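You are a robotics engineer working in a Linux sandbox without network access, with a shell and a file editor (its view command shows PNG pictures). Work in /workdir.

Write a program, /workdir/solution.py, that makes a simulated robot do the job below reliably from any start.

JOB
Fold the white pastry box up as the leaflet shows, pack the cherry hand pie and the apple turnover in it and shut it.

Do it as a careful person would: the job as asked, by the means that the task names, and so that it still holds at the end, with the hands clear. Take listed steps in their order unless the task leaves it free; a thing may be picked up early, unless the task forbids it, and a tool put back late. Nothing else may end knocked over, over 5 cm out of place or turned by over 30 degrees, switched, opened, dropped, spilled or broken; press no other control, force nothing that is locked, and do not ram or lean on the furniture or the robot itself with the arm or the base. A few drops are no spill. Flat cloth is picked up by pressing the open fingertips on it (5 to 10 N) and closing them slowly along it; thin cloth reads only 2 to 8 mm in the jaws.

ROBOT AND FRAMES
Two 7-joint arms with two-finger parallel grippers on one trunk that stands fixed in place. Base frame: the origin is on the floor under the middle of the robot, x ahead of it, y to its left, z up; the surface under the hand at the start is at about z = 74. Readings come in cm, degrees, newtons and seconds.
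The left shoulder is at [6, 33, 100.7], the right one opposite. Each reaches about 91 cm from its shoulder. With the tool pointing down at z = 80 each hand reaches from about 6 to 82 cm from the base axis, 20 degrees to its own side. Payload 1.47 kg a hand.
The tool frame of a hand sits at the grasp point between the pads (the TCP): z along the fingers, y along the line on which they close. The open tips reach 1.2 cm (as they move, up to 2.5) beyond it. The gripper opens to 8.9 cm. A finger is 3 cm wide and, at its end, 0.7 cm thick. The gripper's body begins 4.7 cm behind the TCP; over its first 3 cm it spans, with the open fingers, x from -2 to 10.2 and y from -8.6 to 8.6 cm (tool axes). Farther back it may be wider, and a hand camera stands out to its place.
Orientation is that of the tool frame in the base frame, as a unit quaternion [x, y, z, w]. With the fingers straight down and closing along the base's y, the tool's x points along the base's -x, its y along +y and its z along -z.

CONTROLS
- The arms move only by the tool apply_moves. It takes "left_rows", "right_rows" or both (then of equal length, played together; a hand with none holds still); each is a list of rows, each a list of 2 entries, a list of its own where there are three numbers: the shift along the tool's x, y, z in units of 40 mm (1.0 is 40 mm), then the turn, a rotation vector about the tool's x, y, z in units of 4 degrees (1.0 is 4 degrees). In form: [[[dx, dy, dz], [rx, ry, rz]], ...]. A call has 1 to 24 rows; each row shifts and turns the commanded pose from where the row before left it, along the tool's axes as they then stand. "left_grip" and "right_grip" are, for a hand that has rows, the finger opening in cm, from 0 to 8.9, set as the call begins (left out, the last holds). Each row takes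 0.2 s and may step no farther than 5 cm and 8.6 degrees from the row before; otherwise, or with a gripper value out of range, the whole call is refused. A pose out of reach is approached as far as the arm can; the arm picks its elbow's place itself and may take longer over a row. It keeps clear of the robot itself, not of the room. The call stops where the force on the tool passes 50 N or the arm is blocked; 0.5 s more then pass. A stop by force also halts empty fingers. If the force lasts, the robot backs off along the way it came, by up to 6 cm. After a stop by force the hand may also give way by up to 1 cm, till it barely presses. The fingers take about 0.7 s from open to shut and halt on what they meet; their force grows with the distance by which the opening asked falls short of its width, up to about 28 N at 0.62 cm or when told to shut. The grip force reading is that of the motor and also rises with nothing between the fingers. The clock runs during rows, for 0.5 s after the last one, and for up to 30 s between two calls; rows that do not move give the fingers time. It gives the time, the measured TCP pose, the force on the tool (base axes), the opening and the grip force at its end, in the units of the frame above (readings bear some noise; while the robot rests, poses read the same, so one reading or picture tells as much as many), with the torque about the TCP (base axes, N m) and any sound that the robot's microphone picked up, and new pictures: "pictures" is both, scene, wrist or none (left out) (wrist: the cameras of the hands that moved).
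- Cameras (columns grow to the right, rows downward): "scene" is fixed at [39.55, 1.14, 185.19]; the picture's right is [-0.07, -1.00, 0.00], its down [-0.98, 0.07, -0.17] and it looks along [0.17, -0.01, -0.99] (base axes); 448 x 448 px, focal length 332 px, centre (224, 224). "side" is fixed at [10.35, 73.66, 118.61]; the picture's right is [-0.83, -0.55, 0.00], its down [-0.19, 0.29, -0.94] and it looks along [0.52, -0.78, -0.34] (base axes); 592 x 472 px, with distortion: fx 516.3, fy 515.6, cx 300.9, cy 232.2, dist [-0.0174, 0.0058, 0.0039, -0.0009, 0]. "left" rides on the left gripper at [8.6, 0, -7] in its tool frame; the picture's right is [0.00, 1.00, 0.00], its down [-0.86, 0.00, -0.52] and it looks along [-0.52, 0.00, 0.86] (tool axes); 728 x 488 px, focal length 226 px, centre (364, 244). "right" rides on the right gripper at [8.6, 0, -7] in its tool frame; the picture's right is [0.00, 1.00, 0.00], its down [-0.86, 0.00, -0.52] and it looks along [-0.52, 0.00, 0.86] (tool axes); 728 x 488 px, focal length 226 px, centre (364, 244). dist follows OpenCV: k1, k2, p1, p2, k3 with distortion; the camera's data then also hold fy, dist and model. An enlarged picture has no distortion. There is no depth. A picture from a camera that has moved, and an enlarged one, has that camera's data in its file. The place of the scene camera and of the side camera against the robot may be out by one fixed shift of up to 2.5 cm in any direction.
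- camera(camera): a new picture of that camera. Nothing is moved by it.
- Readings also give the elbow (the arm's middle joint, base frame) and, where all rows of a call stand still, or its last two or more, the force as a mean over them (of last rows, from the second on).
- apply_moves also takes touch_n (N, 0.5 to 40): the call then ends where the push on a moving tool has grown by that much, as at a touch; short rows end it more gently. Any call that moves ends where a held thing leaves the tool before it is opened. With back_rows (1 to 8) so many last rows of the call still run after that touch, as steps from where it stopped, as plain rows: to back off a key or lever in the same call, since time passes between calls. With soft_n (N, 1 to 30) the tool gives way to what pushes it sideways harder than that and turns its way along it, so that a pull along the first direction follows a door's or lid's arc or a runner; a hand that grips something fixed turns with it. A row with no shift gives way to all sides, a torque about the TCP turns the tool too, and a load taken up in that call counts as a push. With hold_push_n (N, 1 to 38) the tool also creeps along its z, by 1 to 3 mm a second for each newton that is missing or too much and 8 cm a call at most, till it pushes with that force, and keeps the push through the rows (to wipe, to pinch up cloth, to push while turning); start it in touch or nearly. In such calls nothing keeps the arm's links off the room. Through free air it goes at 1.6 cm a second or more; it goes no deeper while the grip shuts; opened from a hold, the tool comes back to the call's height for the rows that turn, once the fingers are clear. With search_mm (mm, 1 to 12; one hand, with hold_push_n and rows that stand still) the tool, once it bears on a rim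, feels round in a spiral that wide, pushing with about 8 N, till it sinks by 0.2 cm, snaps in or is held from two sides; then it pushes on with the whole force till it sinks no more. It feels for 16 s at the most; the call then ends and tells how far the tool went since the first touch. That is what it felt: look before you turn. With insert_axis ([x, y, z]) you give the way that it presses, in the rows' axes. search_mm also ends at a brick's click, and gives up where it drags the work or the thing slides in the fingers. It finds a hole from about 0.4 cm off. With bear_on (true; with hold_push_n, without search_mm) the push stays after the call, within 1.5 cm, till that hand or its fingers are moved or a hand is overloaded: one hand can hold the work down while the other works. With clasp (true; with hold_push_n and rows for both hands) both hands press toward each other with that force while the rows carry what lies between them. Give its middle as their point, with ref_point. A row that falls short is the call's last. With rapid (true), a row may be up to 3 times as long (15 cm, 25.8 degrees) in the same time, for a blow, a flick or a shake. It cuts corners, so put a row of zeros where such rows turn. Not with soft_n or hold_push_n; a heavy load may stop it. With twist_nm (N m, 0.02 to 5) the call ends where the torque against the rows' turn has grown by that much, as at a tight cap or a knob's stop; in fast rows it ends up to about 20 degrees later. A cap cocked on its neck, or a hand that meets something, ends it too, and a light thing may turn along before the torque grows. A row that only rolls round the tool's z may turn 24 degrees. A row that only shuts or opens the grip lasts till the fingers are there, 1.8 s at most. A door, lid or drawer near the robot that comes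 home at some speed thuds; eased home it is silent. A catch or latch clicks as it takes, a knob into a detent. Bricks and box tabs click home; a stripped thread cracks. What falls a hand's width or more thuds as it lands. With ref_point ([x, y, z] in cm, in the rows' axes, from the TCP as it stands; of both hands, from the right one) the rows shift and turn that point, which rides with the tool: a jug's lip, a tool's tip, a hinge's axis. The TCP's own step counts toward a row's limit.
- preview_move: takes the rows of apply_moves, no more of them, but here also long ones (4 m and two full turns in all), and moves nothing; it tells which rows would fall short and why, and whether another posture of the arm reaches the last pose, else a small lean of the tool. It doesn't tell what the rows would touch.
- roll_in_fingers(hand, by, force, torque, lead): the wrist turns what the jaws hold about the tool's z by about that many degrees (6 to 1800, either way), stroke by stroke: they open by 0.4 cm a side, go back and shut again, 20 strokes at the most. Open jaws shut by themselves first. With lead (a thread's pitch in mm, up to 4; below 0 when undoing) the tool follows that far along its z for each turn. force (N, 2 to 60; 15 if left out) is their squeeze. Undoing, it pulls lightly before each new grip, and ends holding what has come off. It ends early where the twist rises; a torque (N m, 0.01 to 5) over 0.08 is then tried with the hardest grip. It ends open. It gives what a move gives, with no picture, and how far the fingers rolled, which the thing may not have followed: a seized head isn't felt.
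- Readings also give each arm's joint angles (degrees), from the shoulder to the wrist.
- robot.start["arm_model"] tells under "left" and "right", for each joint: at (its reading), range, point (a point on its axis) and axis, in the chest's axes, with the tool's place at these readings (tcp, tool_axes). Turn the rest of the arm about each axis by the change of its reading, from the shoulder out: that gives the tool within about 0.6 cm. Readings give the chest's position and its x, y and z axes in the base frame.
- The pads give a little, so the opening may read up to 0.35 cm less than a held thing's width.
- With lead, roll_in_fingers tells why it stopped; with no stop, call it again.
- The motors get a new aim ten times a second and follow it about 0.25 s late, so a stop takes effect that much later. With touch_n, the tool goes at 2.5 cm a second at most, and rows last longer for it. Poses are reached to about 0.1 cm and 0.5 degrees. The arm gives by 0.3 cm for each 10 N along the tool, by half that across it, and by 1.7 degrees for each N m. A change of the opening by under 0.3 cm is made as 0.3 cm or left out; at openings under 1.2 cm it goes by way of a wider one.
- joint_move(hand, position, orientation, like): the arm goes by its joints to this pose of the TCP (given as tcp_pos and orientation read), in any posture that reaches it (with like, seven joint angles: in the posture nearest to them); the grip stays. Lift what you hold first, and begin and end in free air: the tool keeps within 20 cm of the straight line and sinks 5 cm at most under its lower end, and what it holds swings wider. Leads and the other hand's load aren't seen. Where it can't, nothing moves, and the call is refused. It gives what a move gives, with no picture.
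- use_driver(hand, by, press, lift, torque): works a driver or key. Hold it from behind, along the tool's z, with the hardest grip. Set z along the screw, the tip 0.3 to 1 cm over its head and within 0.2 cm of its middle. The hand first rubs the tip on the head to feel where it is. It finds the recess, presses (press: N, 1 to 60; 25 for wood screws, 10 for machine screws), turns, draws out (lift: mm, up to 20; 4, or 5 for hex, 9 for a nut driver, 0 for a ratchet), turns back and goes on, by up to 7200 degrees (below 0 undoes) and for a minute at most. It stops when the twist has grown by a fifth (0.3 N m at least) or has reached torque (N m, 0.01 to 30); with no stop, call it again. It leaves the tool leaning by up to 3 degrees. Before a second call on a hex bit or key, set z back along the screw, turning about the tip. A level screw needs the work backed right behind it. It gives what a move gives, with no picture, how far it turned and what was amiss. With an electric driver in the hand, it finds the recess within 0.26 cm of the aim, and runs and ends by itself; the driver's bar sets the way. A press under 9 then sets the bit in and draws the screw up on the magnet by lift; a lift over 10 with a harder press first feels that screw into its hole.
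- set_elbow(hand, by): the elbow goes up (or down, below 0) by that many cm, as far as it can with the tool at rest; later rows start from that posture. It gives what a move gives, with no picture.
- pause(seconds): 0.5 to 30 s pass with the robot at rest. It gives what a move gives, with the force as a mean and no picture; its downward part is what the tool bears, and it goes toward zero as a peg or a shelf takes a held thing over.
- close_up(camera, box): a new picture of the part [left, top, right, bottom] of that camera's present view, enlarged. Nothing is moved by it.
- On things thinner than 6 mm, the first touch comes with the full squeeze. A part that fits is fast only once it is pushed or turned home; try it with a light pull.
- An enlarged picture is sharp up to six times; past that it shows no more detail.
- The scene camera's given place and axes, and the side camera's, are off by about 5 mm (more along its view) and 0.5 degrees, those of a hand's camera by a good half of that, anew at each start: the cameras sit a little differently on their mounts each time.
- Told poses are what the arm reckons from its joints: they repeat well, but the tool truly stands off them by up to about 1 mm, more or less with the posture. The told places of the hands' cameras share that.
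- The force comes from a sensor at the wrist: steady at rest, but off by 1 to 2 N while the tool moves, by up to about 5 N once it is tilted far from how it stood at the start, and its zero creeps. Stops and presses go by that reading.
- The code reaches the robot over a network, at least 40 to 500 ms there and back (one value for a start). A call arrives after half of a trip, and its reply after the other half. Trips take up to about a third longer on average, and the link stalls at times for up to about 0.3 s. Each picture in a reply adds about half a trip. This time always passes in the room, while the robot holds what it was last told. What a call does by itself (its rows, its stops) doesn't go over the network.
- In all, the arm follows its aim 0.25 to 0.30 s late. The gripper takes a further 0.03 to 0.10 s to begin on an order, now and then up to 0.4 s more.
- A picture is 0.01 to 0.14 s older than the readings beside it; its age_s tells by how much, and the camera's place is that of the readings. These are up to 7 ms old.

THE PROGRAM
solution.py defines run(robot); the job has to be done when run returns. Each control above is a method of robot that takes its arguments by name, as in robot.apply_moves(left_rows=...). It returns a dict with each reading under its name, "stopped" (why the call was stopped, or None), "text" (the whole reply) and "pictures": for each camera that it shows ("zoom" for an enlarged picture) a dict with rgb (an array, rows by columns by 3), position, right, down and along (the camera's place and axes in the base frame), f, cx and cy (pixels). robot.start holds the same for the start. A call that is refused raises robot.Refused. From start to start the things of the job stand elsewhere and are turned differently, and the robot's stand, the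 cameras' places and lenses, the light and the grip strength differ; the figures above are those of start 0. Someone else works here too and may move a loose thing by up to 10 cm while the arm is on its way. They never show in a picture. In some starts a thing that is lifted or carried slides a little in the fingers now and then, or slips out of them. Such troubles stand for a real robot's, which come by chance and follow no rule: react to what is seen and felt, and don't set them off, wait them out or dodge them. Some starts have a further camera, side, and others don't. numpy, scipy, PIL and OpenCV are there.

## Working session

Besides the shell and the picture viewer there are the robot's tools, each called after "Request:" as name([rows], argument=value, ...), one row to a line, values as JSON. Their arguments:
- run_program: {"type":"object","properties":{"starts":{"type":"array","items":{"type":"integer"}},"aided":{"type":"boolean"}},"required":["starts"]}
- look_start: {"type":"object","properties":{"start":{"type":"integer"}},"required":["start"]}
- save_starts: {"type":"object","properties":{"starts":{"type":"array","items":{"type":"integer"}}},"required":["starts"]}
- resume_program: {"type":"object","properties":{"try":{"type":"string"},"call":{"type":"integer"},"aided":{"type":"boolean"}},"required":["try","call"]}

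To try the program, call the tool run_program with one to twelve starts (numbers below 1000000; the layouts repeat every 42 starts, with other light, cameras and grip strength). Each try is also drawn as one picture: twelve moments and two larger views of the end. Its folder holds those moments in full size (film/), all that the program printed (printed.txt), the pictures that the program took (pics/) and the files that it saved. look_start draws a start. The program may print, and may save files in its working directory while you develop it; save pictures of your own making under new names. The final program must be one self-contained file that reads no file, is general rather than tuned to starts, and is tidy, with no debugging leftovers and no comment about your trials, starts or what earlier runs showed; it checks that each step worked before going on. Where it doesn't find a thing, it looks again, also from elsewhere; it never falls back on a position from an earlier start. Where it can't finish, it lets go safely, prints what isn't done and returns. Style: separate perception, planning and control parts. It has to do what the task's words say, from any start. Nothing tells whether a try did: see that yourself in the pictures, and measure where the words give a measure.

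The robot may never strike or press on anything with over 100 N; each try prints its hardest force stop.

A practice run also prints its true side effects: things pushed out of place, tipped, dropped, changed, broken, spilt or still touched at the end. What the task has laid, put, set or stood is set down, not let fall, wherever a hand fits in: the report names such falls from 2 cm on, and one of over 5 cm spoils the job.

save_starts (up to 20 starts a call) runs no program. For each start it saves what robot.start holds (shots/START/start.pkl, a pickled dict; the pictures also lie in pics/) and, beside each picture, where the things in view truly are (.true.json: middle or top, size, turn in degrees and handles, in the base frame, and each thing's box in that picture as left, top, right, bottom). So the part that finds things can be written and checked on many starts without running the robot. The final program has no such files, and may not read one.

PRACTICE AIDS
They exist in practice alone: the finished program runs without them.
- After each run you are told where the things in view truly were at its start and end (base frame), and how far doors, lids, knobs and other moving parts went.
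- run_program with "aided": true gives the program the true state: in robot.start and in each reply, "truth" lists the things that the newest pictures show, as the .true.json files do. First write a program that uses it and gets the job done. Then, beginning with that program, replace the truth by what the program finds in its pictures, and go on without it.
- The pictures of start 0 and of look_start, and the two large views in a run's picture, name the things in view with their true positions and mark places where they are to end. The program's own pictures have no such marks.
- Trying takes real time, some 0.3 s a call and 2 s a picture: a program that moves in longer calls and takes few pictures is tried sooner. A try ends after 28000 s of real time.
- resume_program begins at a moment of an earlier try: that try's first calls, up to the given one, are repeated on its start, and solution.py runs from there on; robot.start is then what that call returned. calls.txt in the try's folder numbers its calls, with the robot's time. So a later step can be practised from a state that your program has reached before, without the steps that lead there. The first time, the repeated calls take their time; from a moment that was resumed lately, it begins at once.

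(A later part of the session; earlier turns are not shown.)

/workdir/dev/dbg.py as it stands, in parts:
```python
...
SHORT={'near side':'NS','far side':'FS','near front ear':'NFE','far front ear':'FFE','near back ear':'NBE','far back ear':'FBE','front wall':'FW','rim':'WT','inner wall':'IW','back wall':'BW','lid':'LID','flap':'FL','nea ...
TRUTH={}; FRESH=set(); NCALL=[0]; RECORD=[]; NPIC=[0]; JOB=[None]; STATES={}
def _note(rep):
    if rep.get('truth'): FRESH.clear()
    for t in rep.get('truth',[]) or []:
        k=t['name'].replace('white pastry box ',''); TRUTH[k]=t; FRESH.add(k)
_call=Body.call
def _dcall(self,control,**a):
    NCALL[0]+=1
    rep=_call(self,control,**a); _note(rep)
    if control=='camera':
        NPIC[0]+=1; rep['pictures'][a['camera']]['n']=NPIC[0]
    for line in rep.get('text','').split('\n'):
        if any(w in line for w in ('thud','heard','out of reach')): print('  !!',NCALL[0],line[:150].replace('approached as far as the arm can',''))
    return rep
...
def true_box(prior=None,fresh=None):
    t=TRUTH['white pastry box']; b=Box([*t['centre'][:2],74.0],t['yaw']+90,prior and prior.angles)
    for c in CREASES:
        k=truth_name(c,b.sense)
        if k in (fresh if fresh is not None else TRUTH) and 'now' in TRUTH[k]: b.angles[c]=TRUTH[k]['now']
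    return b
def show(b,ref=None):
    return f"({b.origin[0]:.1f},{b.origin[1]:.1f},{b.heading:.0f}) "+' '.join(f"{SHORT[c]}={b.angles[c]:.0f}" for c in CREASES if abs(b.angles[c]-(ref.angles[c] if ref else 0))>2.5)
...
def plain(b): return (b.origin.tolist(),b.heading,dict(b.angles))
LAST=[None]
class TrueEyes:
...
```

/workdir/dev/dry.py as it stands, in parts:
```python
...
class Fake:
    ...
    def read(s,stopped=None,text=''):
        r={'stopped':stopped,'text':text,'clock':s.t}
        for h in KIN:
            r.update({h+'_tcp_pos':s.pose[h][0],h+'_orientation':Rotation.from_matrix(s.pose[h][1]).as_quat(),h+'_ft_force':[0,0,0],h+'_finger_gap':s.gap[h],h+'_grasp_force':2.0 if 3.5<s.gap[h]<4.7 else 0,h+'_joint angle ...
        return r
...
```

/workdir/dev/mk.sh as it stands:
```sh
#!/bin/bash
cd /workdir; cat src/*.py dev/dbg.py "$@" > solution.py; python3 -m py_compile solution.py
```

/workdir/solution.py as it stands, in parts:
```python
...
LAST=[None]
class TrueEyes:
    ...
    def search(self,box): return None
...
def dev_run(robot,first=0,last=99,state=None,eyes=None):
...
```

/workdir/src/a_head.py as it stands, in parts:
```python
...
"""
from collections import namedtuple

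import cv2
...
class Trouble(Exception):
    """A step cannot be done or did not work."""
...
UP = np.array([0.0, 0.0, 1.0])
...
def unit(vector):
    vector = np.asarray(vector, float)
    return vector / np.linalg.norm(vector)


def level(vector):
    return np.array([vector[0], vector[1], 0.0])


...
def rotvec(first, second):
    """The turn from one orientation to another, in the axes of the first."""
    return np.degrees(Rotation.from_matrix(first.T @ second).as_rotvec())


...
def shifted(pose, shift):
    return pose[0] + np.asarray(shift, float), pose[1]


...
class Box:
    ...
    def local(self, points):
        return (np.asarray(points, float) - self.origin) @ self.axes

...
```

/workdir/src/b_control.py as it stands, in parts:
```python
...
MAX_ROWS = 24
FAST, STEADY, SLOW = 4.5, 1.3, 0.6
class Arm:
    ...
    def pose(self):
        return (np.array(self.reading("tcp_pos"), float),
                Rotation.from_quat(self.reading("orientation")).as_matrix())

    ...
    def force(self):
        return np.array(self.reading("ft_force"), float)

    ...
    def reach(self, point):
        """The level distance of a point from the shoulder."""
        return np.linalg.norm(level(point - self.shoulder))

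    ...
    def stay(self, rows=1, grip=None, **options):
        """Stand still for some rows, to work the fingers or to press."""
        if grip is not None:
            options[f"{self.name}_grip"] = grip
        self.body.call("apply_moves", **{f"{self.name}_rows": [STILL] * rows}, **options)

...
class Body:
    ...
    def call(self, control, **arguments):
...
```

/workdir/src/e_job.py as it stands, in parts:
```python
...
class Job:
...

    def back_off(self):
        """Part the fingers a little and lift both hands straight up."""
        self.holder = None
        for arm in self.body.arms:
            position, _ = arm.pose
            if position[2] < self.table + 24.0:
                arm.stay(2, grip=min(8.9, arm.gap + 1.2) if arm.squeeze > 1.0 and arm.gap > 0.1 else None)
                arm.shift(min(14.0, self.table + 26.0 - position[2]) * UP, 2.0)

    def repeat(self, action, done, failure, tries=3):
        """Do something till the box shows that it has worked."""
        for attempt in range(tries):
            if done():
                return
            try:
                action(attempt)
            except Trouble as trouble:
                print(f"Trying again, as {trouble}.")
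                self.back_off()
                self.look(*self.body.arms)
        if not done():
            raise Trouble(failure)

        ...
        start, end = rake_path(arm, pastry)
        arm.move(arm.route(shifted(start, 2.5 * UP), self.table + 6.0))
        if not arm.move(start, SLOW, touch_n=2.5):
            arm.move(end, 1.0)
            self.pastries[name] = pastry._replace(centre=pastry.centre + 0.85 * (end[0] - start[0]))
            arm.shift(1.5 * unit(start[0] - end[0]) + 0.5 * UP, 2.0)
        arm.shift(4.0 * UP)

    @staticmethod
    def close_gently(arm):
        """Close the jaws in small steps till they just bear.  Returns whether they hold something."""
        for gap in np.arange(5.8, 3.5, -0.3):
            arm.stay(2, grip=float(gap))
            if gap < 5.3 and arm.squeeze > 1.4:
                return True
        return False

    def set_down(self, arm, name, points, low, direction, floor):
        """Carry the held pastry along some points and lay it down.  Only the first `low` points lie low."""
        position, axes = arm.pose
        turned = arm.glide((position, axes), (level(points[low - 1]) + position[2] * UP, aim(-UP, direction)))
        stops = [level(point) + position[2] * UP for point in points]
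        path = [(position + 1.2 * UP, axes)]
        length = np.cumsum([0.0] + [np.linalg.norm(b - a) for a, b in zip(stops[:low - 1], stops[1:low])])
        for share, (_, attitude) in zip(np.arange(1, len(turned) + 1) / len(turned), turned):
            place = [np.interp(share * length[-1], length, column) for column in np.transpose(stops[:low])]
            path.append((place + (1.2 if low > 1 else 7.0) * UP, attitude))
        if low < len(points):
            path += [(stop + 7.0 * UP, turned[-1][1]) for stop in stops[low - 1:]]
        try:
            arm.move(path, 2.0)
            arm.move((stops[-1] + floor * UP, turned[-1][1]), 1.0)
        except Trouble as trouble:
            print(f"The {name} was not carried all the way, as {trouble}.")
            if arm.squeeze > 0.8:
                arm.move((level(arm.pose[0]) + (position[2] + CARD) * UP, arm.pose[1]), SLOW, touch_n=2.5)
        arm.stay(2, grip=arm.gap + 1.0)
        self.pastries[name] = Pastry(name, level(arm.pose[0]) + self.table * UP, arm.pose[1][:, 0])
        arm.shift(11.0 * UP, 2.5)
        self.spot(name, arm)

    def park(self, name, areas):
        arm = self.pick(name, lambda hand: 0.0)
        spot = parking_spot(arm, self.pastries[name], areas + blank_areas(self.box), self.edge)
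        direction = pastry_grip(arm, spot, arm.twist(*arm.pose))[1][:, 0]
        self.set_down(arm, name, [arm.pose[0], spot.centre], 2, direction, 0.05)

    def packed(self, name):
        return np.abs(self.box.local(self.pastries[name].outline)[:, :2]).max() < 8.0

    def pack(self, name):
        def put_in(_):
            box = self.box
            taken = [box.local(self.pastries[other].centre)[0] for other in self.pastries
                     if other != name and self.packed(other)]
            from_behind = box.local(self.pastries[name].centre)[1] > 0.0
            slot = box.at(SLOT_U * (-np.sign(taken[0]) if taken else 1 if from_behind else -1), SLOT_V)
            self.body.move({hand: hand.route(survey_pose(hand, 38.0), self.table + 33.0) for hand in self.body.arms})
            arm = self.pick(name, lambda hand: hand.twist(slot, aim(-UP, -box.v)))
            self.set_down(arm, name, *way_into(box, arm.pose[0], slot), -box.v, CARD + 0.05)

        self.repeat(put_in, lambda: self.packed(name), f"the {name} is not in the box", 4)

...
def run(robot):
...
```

View /workdir/runs/035_start4/film.png

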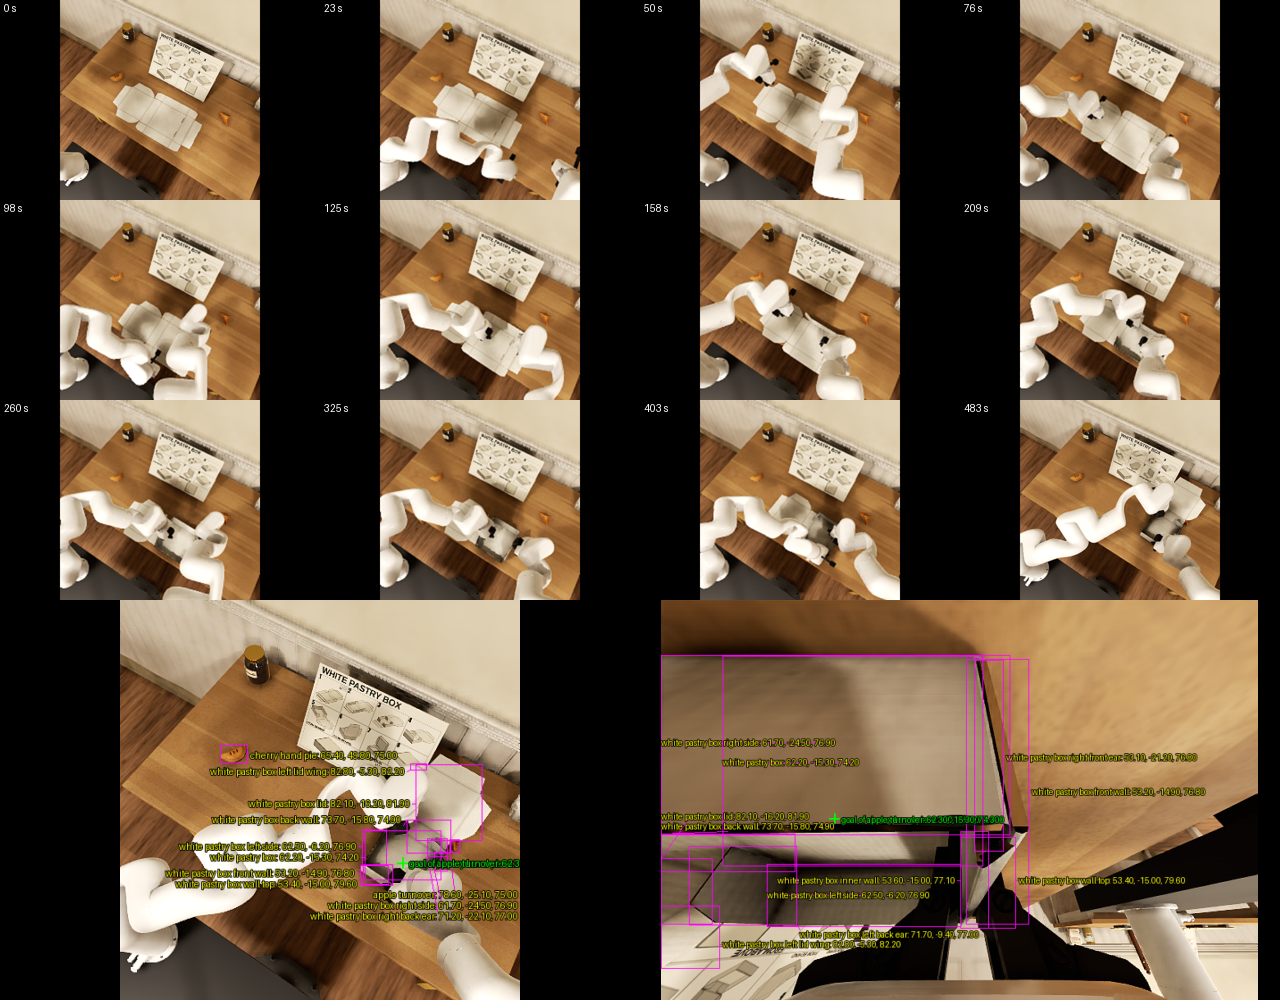

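```bash
cd /workdir && python3 - <<'EOF'
import re
p='src/b_control.py'; s=open(p).read()
i=s.index('    @staticmethod\n    def rows_along')
s=s[:i]+'''    @staticmethod
    def stops_along(paths, step):
        """Poses one row apart that lead each arm through its path, all arms in step."""
        stops, now = [], {arm: arm.pose for arm in paths}
        for index in range(max(len(path) for path in paths.values())):
            goals = {arm: path[min(index, len(path) - 1)] for arm, path in paths.items()}
            legs = {arm: (goals[arm][0] - now[arm][0], rotvec(now[arm][1], goals[arm][1])) for arm in paths}
            parts = int(np.ceil(max(max(np.linalg.norm(shift) / step, np.linalg.norm(spin) / 8.4)
                                    for shift, spin in legs.values()) - 0.01))
            for share in np.arange(1, parts + 1) / max(parts, 1):
                stops.append({arm: (now[arm][0] + share * shift,
                                    now[arm][1] @ Rotation.from_rotvec(np.radians(share * spin)).as_matrix())
                              for arm, (shift, spin) in legs.items()})
            if parts:
                now = goals
        return stops

    @staticmethod
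    def row(start, goal):
        return [(start[1].T @ (goal[0] - start[0]) / 4.0).tolist(), (rotvec(start[1], goal[1]) / 4.0).tolist()]

    def move(self, paths, step=FAST, grips=None, settle=0, loaded=False, **options):
        """Move one arm or both.  Returns whether a touch ended the move.

        Card that springs out of the fingers stops a call; the move then goes on, unless the hand is `loaded`.
        """
        stops = [{arm: arm.pose for arm in paths}, *self.stops_along(paths, step)]
        stops += stops[-1:] * max(settle, 2 - len(stops))
        options.update({f"{arm.name}_grip": gap for arm, gap in (grips or {}).items() if gap is not None})
        for first in range(0, len(stops) - 1, MAX_ROWS):
            part = stops[first:first + MAX_ROWS + 1]
            rows = {f"{arm.name}_rows": [self.row(a[arm], b[arm]) for a, b in zip(part, part[1:])] for arm in paths}
            stopped = self.call("apply_moves", **rows, **options)["stopped"]
            if stopped and "as much as was asked" in stopped:
                return True
            if stopped and "left the tool" in stopped and not loaded:
                row = re.search(r"row (\\d+)", stopped)
                rest = stops[first + (int(row.group(1)) if row else len(part) - 1):]
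                return self.move({arm: [stop[arm] for stop in rest] for arm in paths}, step, settle=settle, **options)
            if stopped:
                raise Trouble(f"a move was stopped: {stopped}")
        for arm, path in paths.items():
            if "hold_push_n" not in options and np.linalg.norm(arm.pose[0] - path[-1][0]) > 2.0:
                raise Trouble(f"the {arm.name} hand did not get where it was sent")
        return False

'''
open(p,'w').write(s)
p='src/a_head.py'; s=open(p).read()
s=s.replace("from collections import namedtuple\n","import re\nfrom collections import namedtuple\n")
open(p,'w').write(s)
p='src/e_job.py'; s=open(p).read()
old=s[s.index('    def back_off(self):'):s.index('    def repeat(self')]
new='''    def back_off(self):
        """Part the fingers and lift both hands."""
        self.holder = None
        for arm in self.body.arms:
            position, _ = arm.pose
            if position[2] < self.table + 24.0:
                inward = unit(level(arm.shoulder - position)) * np.clip(arm.reach(position) - 64.0, 0.0, 6.0)
                arm.stay(3, grip=float(np.clip(arm.gap + 1.2, 3.0, 8.9)))
                arm.move([shifted(arm.pose, 7.0 * UP), shifted(arm.pose, 14.0 * UP + inward)], 2.0)

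'''
s=s.replace(old,new)
s=s.replace("            arm.move(path, 2.0)\n            arm.move((stops[-1] + floor * UP, turned[-1][1]), 1.0)","            arm.move(path, 2.0, loaded=True)\n            arm.move((stops[-1] + floor * UP, turned[-1][1]), 1.0, loaded=True)")
open(p,'w').write(s)
EOF
cat > dev/res.py <<'EOF'
#!/usr/bin/env python3
"""dev/res.py TRY STEP [LAST] [eyes]: build a solution.py that resumes at a step"""
import sys,pickle,subprocess
t,step=sys.argv[1],int(sys.argv[2]); last=int(sys.argv[3]) if len(sys.argv)>3 else 99
eyes=sys.argv[4] if len(sys.argv)>4 else 'TrueEyes'
st=pickle.load(open(f'/workdir/runs/{t}/states.pkl','rb'))[step]
def clean(x):
    if isinstance(x,dict): return {k:clean(v) for k,v in x.items()}
    if isinstance(x,(list,tuple)): return [clean(v) for v in x]
    if hasattr(x,'item'): return x.item()
    return x
open('/workdir/dev/_res.py','w').write(f"def run(robot): dev_run(robot,{step},{last},{clean(st)!r},{eyes})\n")
subprocess.run(['/workdir/dev/mk.sh','dev/_res.py']); print('resume',t,'call',st['call'])
EOF
chmod +x dev/res.py; cat dev/dry.py | head -80; grep -n "def roll" -A32 src/e_job.py | sed -n 1,16p
```

```text
"""Dry run: a fake robot that follows rows exactly and checks every pose against the arm model."""
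import sys, glob, pickle, re
src=''.join(open(f).read() for f in sorted(glob.glob('/workdir/src/*.py')))
exec(src)
old=open('/workdir/old/src_v0/b_control.py').read(); exec(old[old.index('class Kinematics'):old.index('class Arm')])
np.set_printoptions(precision=0, suppress=True, linewidth=200)
st=pickle.load(open('/workdir/shots/4/start.pkl','rb'))
KIN={h:Kinematics(st['arm_model'][h],np.array(st['chest position'])) for h in ('left','right')}
class Fake:
    class Refused(Exception): pass
    def __init__(s,edge):
        s.edge=edge; s.t=0; s.calls=0; s.step=''; s.bad={}; s.pics=0; s.force=0
        s.pose={h:(np.array([42,20.0*k,104]),aim(-UP,-AHEAD)) for h,k in (('left',1),('right',-1))}; s.gap={'left':8.9,'right':8.9}; s.q={h:KIN[h].solve(s.pose[h]) for h in KIN}
        s.start=s.read()
    def read(s,stopped=None,text=''):
        r={'stopped':stopped,'text':text,'clock':s.t}
        for h in KIN:
            r.update({h+'_tcp_pos':s.pose[h][0],h+'_orientation':Rotation.from_matrix(s.pose[h][1]).as_quat(),h+'_ft_force':[0,0,0],h+'_finger_gap':s.gap[h],h+'_grasp_force':2.0 if 3.5<s.gap[h]<4.7 else 0,h+'_joint angles':s.q[h]})
        return r
    def flag(s,h,what): s.bad.setdefault((s.step,h,what),[]).append(np.round(np.r_[s.pose[h][0],s.q[h][3],s.q[h][6]]))
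    def apply_moves(s,**a):
        s.calls+=1; n=0; stop=None
        for h in KIN:
            if h+'_grip' in a: s.gap[h]=a[h+'_grip']
            rows=a.get(h+'_rows',[]); assert len(rows)<=24; n=max(n,len(rows))
            for i,(d,r) in enumerate(rows):
                p,R=s.pose[h]; assert np.linalg.norm(d)*4<=5 and np.linalg.norm(r)*4<=8.6
                s.pose[h]=(p+R@np.array(d)*4,R@Rotation.from_rotvec(np.radians(r)*4).as_matrix())
                tip=s.pose[h][0]+TIP*s.pose[h][1][:,2]
                if 'touch_n' in a and s.step.startswith('finding') and tip[2]<74 and tip[0]+1.5>s.edge:
                    stop='as much as was asked'; s.pose[h]=(s.pose[h][0]+(AHEAD*(s.edge-tip[0]-1.5) if abs(d[0])>0.01 else 0),s.pose[h][1]); break
                if (np.any(d) or np.any(r)) and (i%2 or i==len(rows)-1):
                    q=KIN[h].solve(s.pose[h])
                    if q is None: s.flag(h,'no IK')
                    else:
                        s.q[h]=q
                        if q[3]>170: s.flag(h,'elbow folded')
                        if q[3]<32: s.flag(h,'stretched')
                        if abs(q[6])>160 or abs(q[4])>160: s.flag(h,'wrist')
                    cam=s.pose[h][0]+s.pose[h][1]@[10.2,0,-5.5]
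                    if cam[2]<75.2 and cam[0]>s.edge-1: s.flag(h,'camera low')
                    if tip[2]<73.95 and tip[0]>s.edge-1.4: s.flag(h,'tip under table')
        w=[s.pose[h][0]-15*s.pose[h][1][:,2] for h in KIN]
        if np.linalg.norm(w[0]-w[1])<13: s.flag('left','hands close')
        s.t+=0.2*n+0.8
        return s.read(stop,'heard: click, click' if s.step.startswith('locking') and n==3 and a.get('left_rows',a.get('right_rows'))[0][0][2]>0.01 else '')
class Eyes:
    def __init__(s,body): s.body=body
    def view(s,arm): s.body.robot.pics+=1
    def survey(s,t): return Box(*SC['box']),dict(SC['pastries'])
    def calibrate(s,b,v): return b
    def measure(s,b,arms): s.body.robot.pics+=len(arms); return Box(b.origin,b.heading,b.angles)
    def pastry(s,name,arm,near): s.body.robot.pics+=1; return JOB.pastries[name]
import json
EDGES=[37,41,40,39,36.5,37,32,32,32,42,30,35,32,32,38,37,41,35,27,33]
for sn in sys.argv[1:]:
    T={}
    for f in glob.glob(f'/workdir/shots/{sn}/pics/*.true.json'):
        for t in json.load(open(f))['things']: T[t['name']]=t
    b=T['white pastry box']; SC=dict(box=([*b['centre'][:2],74],b['yaw']+90),pastries={n:Pastry(n,np.array([*T[n]['centre'][:2],74.0]),compass(T[n]['yaw'])) for n in (PIE,TURNOVER)})
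    rb=Fake(EDGES[int(sn)]); JOB=Job(rb); times=[]; p0=dict(SC['pastries'])
    for name,step in JOB.steps:
        rb.step=name; t0=rb.t
        try: step()
        except Trouble as t: print('TROUBLE',name,t); break
        times.append(round(rb.t-t0))
        if name.startswith('laying'): parked={n[:5]:(p0[n].centre[:2],p.centre[:2],round(clearance(p.outline,work_areas(JOB.box,JOB.stations)),1)) for n,p in JOB.pastries.items() if np.linalg.norm(p.centre-p0[n].centre)>1}
    print(f"start {sn} e={rb.edge} t={rb.t:.0f} calls {rb.calls} pics {rb.pics} {times} parked {parked}")
    for k,v in rb.bad.items(): print('    ',k[0][:22],*k[1:],len(v),v[0],v[-1],'max q4',max(x[3] for x in v))
296:        def roll(_):
297-            """Roll the inner wall over the ears with one hand and press its tabs home with the other."""
298-            self.hold(self.rear)
299-            box, arm, clicks = self.box, self.front, self.body.clicks
300-            arm.travel(jaw_pose(box, 1, -17.0, 7.2, 5.0, 25.0), self.table + 16.0, grip=5.0)
301-            over = ((-9.0, 7.6, 25.0), (-6.6, 7.0, 25.0), (-5.8, 6.0, 25.0), (-5.5, 5.0, 22.0),
302-                    (-5.2, 4.0, 15.0), (-5.0, 3.0, 10.0), (-5.0, 2.3, 5.0))
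303-            arm.move([jaw_pose(box, 1, v, w, 5.0, tilt) for v, w, tilt in over], SLOW)
304-            for gap, v, w in ((4.0, -9.7, 2.0), (3.0, -9.5, 1.8), (2.0, -9.4, 1.6), (1.3, -9.3, 1.3)):
305-                arm.move(jaw_pose(box, -1, v, w, gap), 0.5, grip=gap, settle=1)
306-            arm.move(jaw_pose(box, -1, -9.3, 1.5, 1.3, u=5.5), 1.0)
307-            arm.move(jaw_pose(box, -1, -9.15, 1.5, 0.75, u=5.5), SLOW, grip=0.75, settle=2)
308-            self.holder = None
309-            pusher = aim(leaning(box.along(-0.6, 0.8), 25.0), -box.v)
310-            self.rear.move(self.rear.route(pose_at(box.at(-5.0, -8.7, 7.0), pusher), self.table + 12.0))
311-            self.rear.shift(-1.8 * UP, 0.15, touch_n=3.0)
```

```bash
cd /workdir && for f in dev/e10.py dev/e11.py dev/e12.py dev/e13.py dev/e14.py; do echo "#### $f"; cat $f; done; for r in 015 017 018; do echo "### $r"; cat runs/${r}_start4/printed.txt | cut -c1-200 | tail -30; done; ls runs/035_start4/film
```

```text
#### dev/e10.py
def hold(arm,P,axes,N=15,h=88):
    arm.travel(pose_at(P+0.6*UP,axes),h,grip=0); arm.bear(N)
def jaw_pose(B,v,w,gap,tilt,finger,u=0):
    axes=aim(leaning(-B.v,tilt),B.u); s=np.sign(axes[:,1]@B.v)*finger
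    return pose_at(B.at(u,v,w),axes,(0,s*gap/2,TIP))
def wall_point(fw,rho,r):
    d=lambda a: np.array([-cosd(a),sind(a)])
    return np.array([-HALF_V,CARD/2])+WALL_HEIGHT*d(fw)+RIM*d(fw+rho/2)+r*d(fw+rho)
def run(robot):
    b=begin(robot); b.picture('scene'); B=true_box(); F,L=b.right,b.left
    V=B.at(0,-8,5)
    F.shift(B.along(0,-9,2),2); snap(b,V,40); log('rel',F)
    L.shift(3*UP); hold(L,B.at(0,5),aim(leaning(B.v,25),B.v),20,80); b.picture('scene'); B=true_box(); log('hold',L,q=True)
    def grip(fw,rho,r=5.6): return (B.at(0,*wall_point(fw,rho,r)),aim(leaning(-B.v,90-fw-rho),B.u))
    F.travel(grip(48,0,11),88,grip=4.5); F.move(grip(48,0),1.5); F.set_grip(0); snap(b,V,40); log('pinch',F,q=True); print(F.gap)
    F.move([grip(48-23*k,95*k) for k in np.linspace(0,1,14)],1.0,settle=10); snap(b,V,40); log('turned',F,q=True)
    F.move([grip(25+15*k,95-50*k) for k in np.linspace(0,1,6)],1.0); F.set_grip(4); F.move(grip(40,45,10),2); snap(b,V,40); log('let go',F,q=True)
    g=5.0
    F.travel(jaw_pose(B,-17,7.2,g,25,1),86,grip=g); log('jaws',F,q=True)
    for fw,rho in ((55,60),(70,75),(82,90),(85,105)):
        F.move([jaw_pose(B,*wall_point(fw,rho,3.8)+[-0.3*cosd(fw+rho-90),0.2],g,25,1)],0.7,settle=2); snap(b,V,30); log(f'push {fw} {rho}',F)
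    for g,tilt,w in ((4.4,15,2.4),(3.6,8,2.2),(2.6,0,2.0),(1.6,0,1.5)):
        t=F.move([jaw_pose(B,-9.2,w,g,tilt,-1)],0.5,grip=g,settle=2,touch_n=20); snap(b,V,30); log(f'gap{g} {t}',F); print(F.gap,F.reading('grasp_force'))
        if t: return
    F.move([jaw_pose(B,-9.15,1.2,0.7,0,-1)],0.5,grip=0,settle=4); snap(b,V,30); log('pinch',F); print(F.gap,F.reading('grasp_force'))
    F.set_grip(3); F.shift(8*UP); snap(b,V,30); log('end',F)
#### dev/e11.py
def jaw_pose(B,v,w,gap,tilt,finger,u=0):
    axes=aim(leaning(-B.v,tilt),B.u); s=np.sign(axes[:,1]@B.v)*finger
    return pose_at(B.at(u,v,w),axes,(0,s*gap/2,TIP))
def run(robot):
    b=begin(robot); b.picture('scene'); B=true_box(); F,L=b.right,b.left
    V=B.at(-3,-8,4); K=('LS','LFE','RFE','FW','WT','IW')
    g=5.0
    F.travel(jaw_pose(B,-17,7.2,g,25,1),86,grip=g); log('jaws',F,q=True)
    for v,w,tilt in ((-9,7.6,25),(-6.6,7.0,25),(-5.8,6.0,25),(-5.5,5.0,22),(-5.2,4.0,15),(-5.0,3.0,10),(-5.0,2.3,5)):
        F.move([jaw_pose(B,v,w,g,tilt,1)],0.7,settle=2); snap(b,V,26); log(f'push {v} {w}',F,*K)
    for g,v,w in ((4.0,-9.7,2.0),(3.0,-9.5,1.8),(2.0,-9.4,1.6),(1.3,-9.3,1.3)):
        F.move([jaw_pose(B,v,w,g,0,-1)],0.5,grip=g,settle=2); snap(b,V,26); log(f'gap{g}',F,*K); print(F.gap,F.reading('grasp_force'))
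    F.move([jaw_pose(B,-9.15,1.2,0.7,0,-1)],0.5,grip=0,settle=4); snap(b,V,26); log('pinch',F,*K); print(F.gap,F.reading('grasp_force'))
    F.set_grip(3); F.shift(8*UP); snap(b,V,26); log('end',F)
#### dev/e12.py
def run(robot):
    b=begin(robot); b.picture('scene'); B=true_box(); F,L=b.right,b.left
    V=B.at(-3,-8,4); K=('LS','LFE','RFE','FW','WT','IW')
    for i in range(4):
        F.move([shifted(F.pose,-0.3*UP)],0.15,settle=2); snap(b,V,26); log('down',F,*K); print(F.gap,F.reading('grasp_force'))
    print(b.readings['text'][:1500])
    F.set_grip(3); snap(b,V,26); log('open',F,*K)
    F.shift(8*UP); snap(b,V,26); log('end',F)
    for k,t in TRUTH.items(): print(t)
#### dev/e13.py
def run(robot):
    b=begin(robot); b.picture('scene'); B=true_box(); F,L=b.right,b.left
    V=B.at(-3,-8,4); K=('LS','LFE','RFE','FW','WT','IW')
    F.set_grip(1.3); F.shift(B.along(5.5,0,0.3),1.0); F.set_grip(0.75,3); snap(b,V,26); log('loose',F,*K); print(F.gap,F.reading('grasp_force'))
    L.shift(9*UP)
    ax=aim(leaning(-B.u*0.6+B.v*0.8,25),B.v)
    L.travel(pose_at(B.at(-5,-8.7,7),ax),86); log('L over',L,q=True)
    L.move(shifted(L.pose,-2*UP),0.15,touch_n=3); snap(b,V,26); log('touch',L,*K)
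    for i in range(5):
        L.move([shifted(L.pose,-0.3*UP)],0.15,settle=2); snap(b,V,26); log('down',L,*K); print(F.gap,F.reading('grasp_force'))
        if L.force[2]>30: break
    F.set_grip(0,3); snap(b,V,26); log('squeeze',F,*K); print(F.gap,F.reading('grasp_force'))
    L.shift(5*UP); F.set_grip(3); snap(b,V,26); log('open',F,*K)
    F.shift(8*UP); snap(b,V,26); log('end',F)
#### dev/e14.py
def run(robot):
    b=begin(robot); b.picture('scene'); B=true_box(); F,L=b.right,b.left
    V=B.at(-3,-8,4); K=('LS','LFE','RFE','FW','WT','IW')
    for i in range(9):
        L.move([shifted(L.pose,-0.3*UP)],0.15,settle=2); snap(b,V,26); log('down',L,*K); print(F.gap,F.reading('grasp_force'),F.force)
        if L.force[2]>36: break
    F.set_grip(0,3); snap(b,V,26); log('squeeze',F,*K); print(F.gap,F.reading('grasp_force'))
    L.shift(5*UP); F.set_grip(3); snap(b,V,26); log('open',F,*K)
    F.shift(8*UP); snap(b,V,26); log('end',F)
### 015
[2] jaws | box [51.5, -8.1, 74.1] -1 0 LS=78 RS=77 LFE=80 RFE=79 LBE=77 RBE=80 FW=44 IW=40 BW=2 LID=-2 | tip [ 51.23 -27.41  80.09] F [-0.1 -0.4  0.1] q [  3  12  -7 129  38  47 -31]
[5] push -9 7.6 | box [51.5, -8.1, 74.1] -1 0 LS=78 LFE=86 RFE=86 FW=75 WT=4 IW=54 | tip [ 51.22 -19.4   80.57] F [ 0.2 -0.7  0.5]
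[7] push -6.6 7.0 | box [51.5, -8.2, 74.1] -1 0 LS=78 LFE=95 RFE=96 FW=90 WT=5 IW=60 | tip [ 51.33 -16.9   79.95] F [-0.5 -0.7  0.9]
[9] push -5.8 6.0 | box [51.5, -8.2, 74.1] -1 0 LS=80 LFE=98 RFE=98 FW=92 WT=7 IW=71 | tip [ 51.45 -16.17  79.28] F [-2.8 -1.5  7.6]
[11] push -5.5 5.0 | box [51.5, -8.2, 74.1] -1 0 LS=84 LFE=98 RFE=98 FW=91 WT=8 IW=90 | tip [ 51.45 -15.71  78.35] F [-2.8  0.9 11.2]
[13] push -5.2 4.0 | box [51.5, -8.2, 74.1] -1 0 LS=86 LFE=90 RFE=90 FW=89 WT=8 IW=116 | tip [ 51.22 -15.9   76.67] F [1.  2.3 0.9]
[15] push -5.0 3.0 | box [51.5, -8.2, 74.1] -1 0 LS=86 LFE=90 RFE=90 FW=89 WT=8 IW=117 | tip [ 51.42 -15.64  76.62] F [ 0.8 -0.1  0.9]
[17] push -5.0 2.3 | box [51.5, -8.2, 74.1] -1 0 LS=86 LFE=90 RFE=90 FW=90 WT=9 IW=123 | tip [ 51.37 -15.59  76.05] F [-0.8  1.3  0.5]
[19] gap4.0 | box [51.5, -8.2, 74.1] -1 0 LS=86 LFE=90 RFE=90 FW=90 WT=14 IW=125 | tip [ 51.37 -15.68  76.07] F [-0.1  3.   0.9]
4.01 1.4
[21] gap3.0 | box [51.5, -8.3, 74.1] -1 0 LS=87 LFE=90 RFE=90 FW=90 WT=22 IW=128 | tip [ 51.35 -16.04  75.8 ] F [ 1.1  3.7 -0.2]
3.09 2.0
[23] gap2.0 | box [51.5, -8.3, 74.1] -1 0 LS=88 LFE=90 RFE=90 FW=90 WT=35 IW=128 | tip [ 51.3  -16.5   75.52] F [ 0.1  3.5 -0.4]
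1.9 1.5
[25] gap1.3 | box [51.5, -8.3, 74.1] -1 0 LS=88 LFE=90 RFE=90 FW=90 WT=44 IW=127 | tip [ 51.33 -16.84  75.34] F [-1.5  2.6  1. ]
1.36 1.1
[27] pinch | box [51.6, -8.3, 74.1] -1 0 LS=88 LFE=90 RFE=90 FW=90 WT=53 IW=126 | tip [ 51.37 -17.04  75.28] F [-2.3 -0.8  2.8]
0.65 27.7
[30] end | box [51.6, -8.3, 74.1] -1 0 LS=88 RS=87 LFE=86 RFE=86 LBE=77 RBE=80 FW=52 WT=25 IW=76 BW=2 LID=-2 | tip [ 51.35 -17.01  83.18] F [-0.1 -0.1  0.1]
### 017
[6] loose | box [51.6, -8.3, 74.1] -1 0 LS=88 LFE=90 RFE=90 FW=90 WT=51 IW=126 | tip [ 56.9  -17.08  75.46] F [ 0.4 -0.7  0.1]
0.82 2.4
[8] L over | box [51.6, -8.3, 74.1] -1 0 LS=88 RS=88 LFE=90 RFE=90 LBE=77 RBE=80 FW=90 WT=52 IW=125 BW=2 LID=-2 | tip [ 46.42 -17.05  81.15] F [ 0.2 -0.6 -0.5] q [ 48  28   3 113   1  14 136]
[10] touch | box [51.6, -8.3, 74.1] -1 0 LS=88 LFE=90 RFE=90 FW=90 WT=52 IW=125 | tip [ 46.46 -16.85  79.92] F [ 0.5 -0.2  0.6]
[12] down | box [51.6, -8.3, 74.1] -1 0 LS=88 LFE=90 RFE=90 FW=90 WT=52 IW=125 | tip [ 46.47 -16.89  79.87] F [-0.8  1.1  3.9]
0.75 1.6
[14] down | box [51.6, -8.3, 74.2] -1 0 LS=88 LFE=90 RFE=90 FW=90 WT=53 IW=125 | tip [ 46.46 -16.96  79.82] F [-1.2  1.6  7.3]
0.75 1.5
[16] down | box [51.6, -8.3, 74.2] -1 1 LS=88 LFE=90 RFE=90 FW=90 WT=53 IW=124 | tip [ 46.46 -17.03  79.8 ] F [-3.4  3.1 11.4]
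0.82 2.1
[18] down | box [51.6, -8.3, 74.3] -1 1 LS=88 LFE=90 RFE=90 FW=90 WT=55 IW=123 | tip [ 46.48 -17.07  79.78] F [-4.   4.  14.9]
0.82 2.0
[20] down | box [51.6, -8.3, 74.3] -1 1 LS=88 LFE=90 RFE=90 FW=90 WT=62 IW=117 | tip [ 46.5  -17.11  79.77] F [-4.8  4.7 17. ]
0.75 2.6
[22] squeeze | box [51.6, -8.4, 74.1] 0 0 LS=88 LFE=90 RFE=90 FW=90 WT=66 IW=114 | tip [ 56.96 -17.2   75.46] F [ 1.7 -3.2  0.2]
0.65 28.0
[25] open | box [51.6, -9.3, 74.1] -1 0 LS=88 LFE=90 RFE=90 FW=88 WT=48 IW=103 | tip [ 56.9  -17.05  75.48] F [-0.2  0.1  0.7]
[27] end | box [51.7, -9.4, 74.1] -1 0 LS=88 RS=87 LFE=86 RFE=86 LBE=77 RBE=79 FW=52 WT=34 IW=76 BW=2 LID=-2 | tip [ 56.93 -17.    83.51] F [-0.2  0.2  0. ]
### 018
   !! 2 heard: click, click
[4] down | box [51.6, -8.4, 74.3] 0 1 LS=89 LFE=90 RFE=90 FW=90 WT=90 IW=91 | tip [ 46.54 -17.14  79.56] F [-5.1  5.4 18.5]
0.75 1.7 [ 2.2 -3.5 -0.7]
[6] down | box [51.6, -8.4, 74.3] 0 2 LS=89 LFE=90 RFE=90 FW=90 WT=90 IW=91 | tip [ 46.59 -17.24  79.57] F [-6.3  6.  22.2]
0.75 2.1 [ 2.5 -3.9 -0.9]
[8] down | box [51.5, -8.4, 74.4] 0 2 LS=89 LFE=90 RFE=90 FW=90 WT=90 IW=90 | tip [ 46.64 -17.29  79.55] F [-6.7  6.4 25.8]
0.82 2.3 [ 3.1 -4.  -1.2]
[10] down | box [51.5, -8.5, 74.4] 1 2 LS=89 LFE=90 RFE=90 FW=90 WT=92 IW=89 | tip [ 46.65 -17.4   79.56] F [-7.1  6.8 29.2]
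0.85 4.1 [ 3.6 -4.2 -1.3]
[12] down | box [51.5, -8.5, 74.4] 1 2 LS=90 LFE=90 RFE=90 FW=90 WT=94 IW=86 | tip [ 46.69 -17.46  79.54] F [-7.3  7.2 31.8]
0.85 4.2 [ 4.2 -4.4 -1.6]
[14] down | box [51.5, -8.6, 74.6] 1 3 LS=90 LFE=90 RFE=90 FW=90 WT=98 IW=83 | tip [ 46.7  -17.57  79.48] F [-8.5  8.  35.2]
0.92 5.2 [ 4.5 -5.2  0.1]
[16] down | box [51.5, -8.6, 74.6] 1 3 LS=90 LFE=90 RFE=90 FW=90 WT=98 IW=82 | tip [ 46.7  -17.62  79.47] F [-9.3  8.2 38.8]
0.95 5.5 [ 4.6 -5.5 -0.1]
[18] squeeze | box [51.5, -8.6, 74.6] 1 3 LS=90 LFE=90 RFE=90 FW=90 WT=98 IW=82 | tip [ 57.03 -17.4   75.46] F [ 4.4 -5.6 -0.1]
0.95 5.6
[21] open | box [51.7, -8.2, 74.1] -1 0 LS=90 LFE=90 RFE=90 FW=90 WT=95 IW=84 | tip [ 56.87 -17.06  75.47] F [-0.2  0.1 -0.1]
[23] end | box [51.7, -8.2, 74.1] -1 0 LS=90 RS=90 LFE=90 RFE=90 LBE=77 RBE=79 FW=90 WT=95 IW=84 BW=2 LID=-2 | tip [ 56.87 -17.04  83.43] F [ 0.3  0.2 -0.5]
00_0s.png
01_23s.png
02_50s.png
03_76s.png
04_98s.png
05_125s.png
06_158s.png
07_209s.png
08_260s.png
09_325s.png
10_403s.png
11_483s.png
```

```bash
cd /workdir && python3 - <<'EOF'
p='dev/dbg.py'; s=open(p).read()
s=s.replace("""    rep=_call(self,control,**a); _note(rep)
""","""    if TRACE[0]>1 and control=='apply_moves': a['pictures']='scene'
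    rep=_call(self,control,**a); _note(rep)
    if TRACE[0]>1 and control=='apply_moves': NPIC[0]+=len(rep['pictures'])
    if TRACE[0] and control=='apply_moves' and JOB[0].box:
        b=JOB[0].box; t=''
        for arm in self.arms:
            if arm.name+'_rows' in a: t+=f" {'F' if arm is JOB[0].front else 'R'} tip {b.local(arm.tip)} f {arm.force@b.axes} gap {arm.gap:.2f}/{arm.squeeze:.1f} n={len(a[arm.name+'_rows'])}"
        if TRACE[0]>1: tb=true_box(); t+=' | '+show(tb,LAST[1]); LAST[1]=tb
        print(f"   {NCALL[0]}{t} {(rep['stopped'] or '')[:60]}")
""").replace("TRUTH={};","TRACE=[0]; TRUTH={};").replace("LAST=[None]","LAST=[None,None]")
open(p,'w').write(s)
p='dev/res.py'; s=open(p).read()
s=s.replace("""f"def run(robot): dev_run""","""f"TRACE[0]={int(os.environ.get('TRACE',0))}\\ndef run(robot): dev_run""").replace("import sys,","import os,sys,")
open(p,'w').write(s)
EOF
TRACE=2 dev/res.py 035_start4 5 5
```

```text
resume 035_start4 call 139
```

Request:
resume_program(try="035_start4", call=139, aided=true)

```text
start 4: the program ran to its end; ended at 486 s after 63 calls; force stops 0; side effects: pie box front is still touched; pie box inner is still touched; picture: runs/036_start4/film.png
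truly, at the start (base frame, cm): white pastry box middle [57.3, 5.6, 74.1], turned 1.0 degrees; cherry hand pie middle [65.4, 49.8, 75.0], turned 150.0 degrees; white pastry box inside top [57.3, 5.7, 74.2], turned 1.0 degrees; apple turnover middle [78.4, -24.9, 75.0], turned -129.0 degrees
truly, at the end (base frame, cm): white pastry box middle [59.2, -5.3, 74.8], turned 0.0 degrees; cherry hand pie middle [65.4, 49.8, 75.0], turned 150.0 degrees; white pastry box inside top [59.2, -5.1, 74.9], turned 0.0 degrees; apple turnover middle [78.4, -24.9, 75.0], turned -129.0 degrees; white pastry box inner wall middle [59.1, -13.7, 77.9], turned to 125.2 degrees (shut 90.0, open 0.0); white pastry box front wall middle [59.1, -14.2, 77.7], turned to 90.5 degrees (shut 90.0, open 0.0); white pastry box wall top middle [59.0, -13.9, 80.5], turned to 53.9 degrees (shut 90.0, open 0.0); white pastry box right front ear middle [65.3, -14.0, 77.8], turned to 90.0 degrees (shut 90.0, open 0.0); white pastry box left front ear middle [52.9, -13.9, 77.5], turned to 90.0 degrees (shut 90.0, open 0.0); white pastry box left side middle [50.0, -5.2, 77.3], turned to 89.0 degrees (shut 90.0, open 0.0); white pastry box right side middle [68.3, -5.3, 77.7], turned to 89.0 degrees (shut 90.0, open 0.0); white pastry box left back ear middle [52.9, 4.1, 77.2], turned to 78.9 degrees (shut 90.0, open 0.0); white pastry box right back ear middle [65.5, 4.1, 77.5], turned to 76.6 degrees (shut 90.0, open 0.0); white pastry box back wall middle [59.3, 6.4, 74.7], turned to 1.9 degrees (shut 90.0, open 0.0); white pastry box left lid wing middle [48.4, 18.1, 74.3], turned to 0.2 degrees (shut 90.0, open 0.0); white pastry box lid middle [59.3, 17.7, 74.5], turned to -2.0 degrees (shut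 90.0, open 0.0)
truly, parts that move: white pastry box left lid wing turns from 90 (shut) to 0 (open) degrees: 0 at the start, 0 to 0.2 on the way, 0.2 at the end; white pastry box left back ear turns from 90 (shut) to 0 (open) degrees: 0 at the start, -33 to 149.1 on the way, 78.9 at the end; white pastry box lid turns from 90 (shut) to 0 (open) degrees: 0 at the start, -2.4 to 6.6 on the way, -2 at the end; white pastry box lid flap turns from 90 (shut) to 0 (open) degrees: 0 at the start, 0 to 0.5 on the way, 0.5 at the end; white pastry box back wall turns from 90 (shut) to 0 (open) degrees: -0 at the start, -0 to 19 on the way, 1.9 at the end; white pastry box right lid wing turns from 90 (shut) to 0 (open) degrees: 0 at the start, 0 to 1.3 on the way, 1.2 at the end; white pastry box left side turns from 90 (shut) to 0 (open) degrees: 0 at the start, 0 to 152.5 on the way, 89 at the end; white pastry box inner wall turns from 90 (shut) to 0 (open) degrees: -0 at the start, -0 to 143.6 on the way, 125.2 at the end
.7,-5.0,90)  
   183 R tip [0.2 3.5 0.6] f [-3.8  5.7 18.1] gap 0.00/22.5 n=4 | (55.0,-5.3,90)  
   184 F tip [ -1.6 -14.1  22.6] f [ 0.2 -0.5 -0.2] gap 0.00/23.3 n=2 | (55.0,-5.4,90)  
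[185] 444s (55.0,-5.4,90) FS=84
   186 F tip [ -0.1 -19.1   7.6] f [-0.1 -0.3 -0.2] gap 4.96/0.0 n=6 | (55.1,-5.5,90)  
   187 F tip [  0.  -19.3   6.1] f [-0.1 -0.   0.2] gap 4.96/0.1 n=3 | (55.1,-5.5,90)  
   188 F tip [ 0.  -7.8  4.1] f [0.7 0.8 2.5] gap 5.00/1.1 n=24 | (55.1,-5.5,90) NS=88 FS=87 NFE=96 FFE=88 FW=77 IW=107 
   189 F tip [ 0.  -7.6  2. ] f [0.1 0.9 0.8] gap 5.00/1.1 n=5 | (55.1,-5.5,90) NFE=89 FW=86 IW=124 
   190 F tip [ 0.  -7.5  2. ] f [-0.   3.7 -0.2] gap 4.15/4.3 n=2 | (55.1,-5.6,90) IW=129 
   191 F tip [-0.  -8.2  1.9] f [0.1 0.4 0.8] gap 3.13/0.6 n=3 | (55.1,-6.0,90) FW=90 WT=6 IW=139 stopped in row 3 (right hand): the held thing left the tool;
   192 F tip [ 0.  -8.2  1.8] f [-0.4 -3.   0.4] gap 2.99/3.0 n=2 | (55.1,-6.0,90)  
   193 F tip [ 0.  -8.6  1.8] f [-3.6 -6.   5.6] gap 2.21/7.1 n=2 | (55.1,-6.0,90) WT=21 IW=135 
   194 F tip [ 0.1 -9.   1.5] f [-2.7 -8.6  8.8] gap 1.36/4.7 n=2 | (55.1,-6.0,90) WT=38 IW=130 
   195 F tip [ 5.  -8.1  0.8] f [-6.  -3.3 -0.2] gap 1.39/4.9 n=6 | (57.0,-5.3,99) WT=48 IW=128 
   196 F tip [ 5.2 -8.3  1.2] f [-5.6  2.8 -5.9] gap 1.12/14.1 n=4 | (57.1,-5.4,100) WT=53 
   197 R tip [-3.7 -4.   8.3] f [ 0.7 -0.4 -0.5] gap 0.00/23.3 n=24 | (59.2,-5.3,90)  
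  !! 197 left hand out of reach, : row 20 (row 20: the arm would meet the other arm; short by 0.3 cm and 3.0 degrees)
   198 R tip [-3.7 -4.   8.3] f [ 0.6 -0.6 -0.6] gap 0.00/22.8 n=7 | (59.2,-5.3,90)  
  !! 198 left hand out of reach, : row 1 (row 1: the arm would meet the other arm; short by 0.5 cm and 7.0 degrees)
Trying again, as the left hand did not get where it was sent.
   199 R tip [-3.7 -4.   8.3] f [ 0.6 -0.6 -0.7] gap 2.99/0.2 n=3 | (59.2,-5.3,90)  
   200 R tip [-3.7 -4.   8.3] f [ 0.6 -0.6 -0.6] gap 2.99/0.0 n=8 | (59.2,-5.3,90)  
  !! 200 left hand out of reach, : row 1 (row 1: the arm would meet the other arm; short by 1.8 cm and 0.0 degrees)
   201 R tip [-3.7 -4.   8.3] f [ 0.5 -0.6 -0.6] gap 4.22/0.0 n=3 | (59.2,-5.3,90)  
   202 R tip [-3.7 -4.   8.3] f [ 0.5 -0.6 -0.6] gap 4.22/0.2 n=8 | (59.2,-5.3,90)  
  !! 202 left hand out of reach, : row 1 (row 1: the arm would meet the other arm; short by 1.8 cm and 0.0 degrees)
The hands are not clear, as the left hand did not get where it was sent.
STOPPED the left hand did not get where it was sent
```

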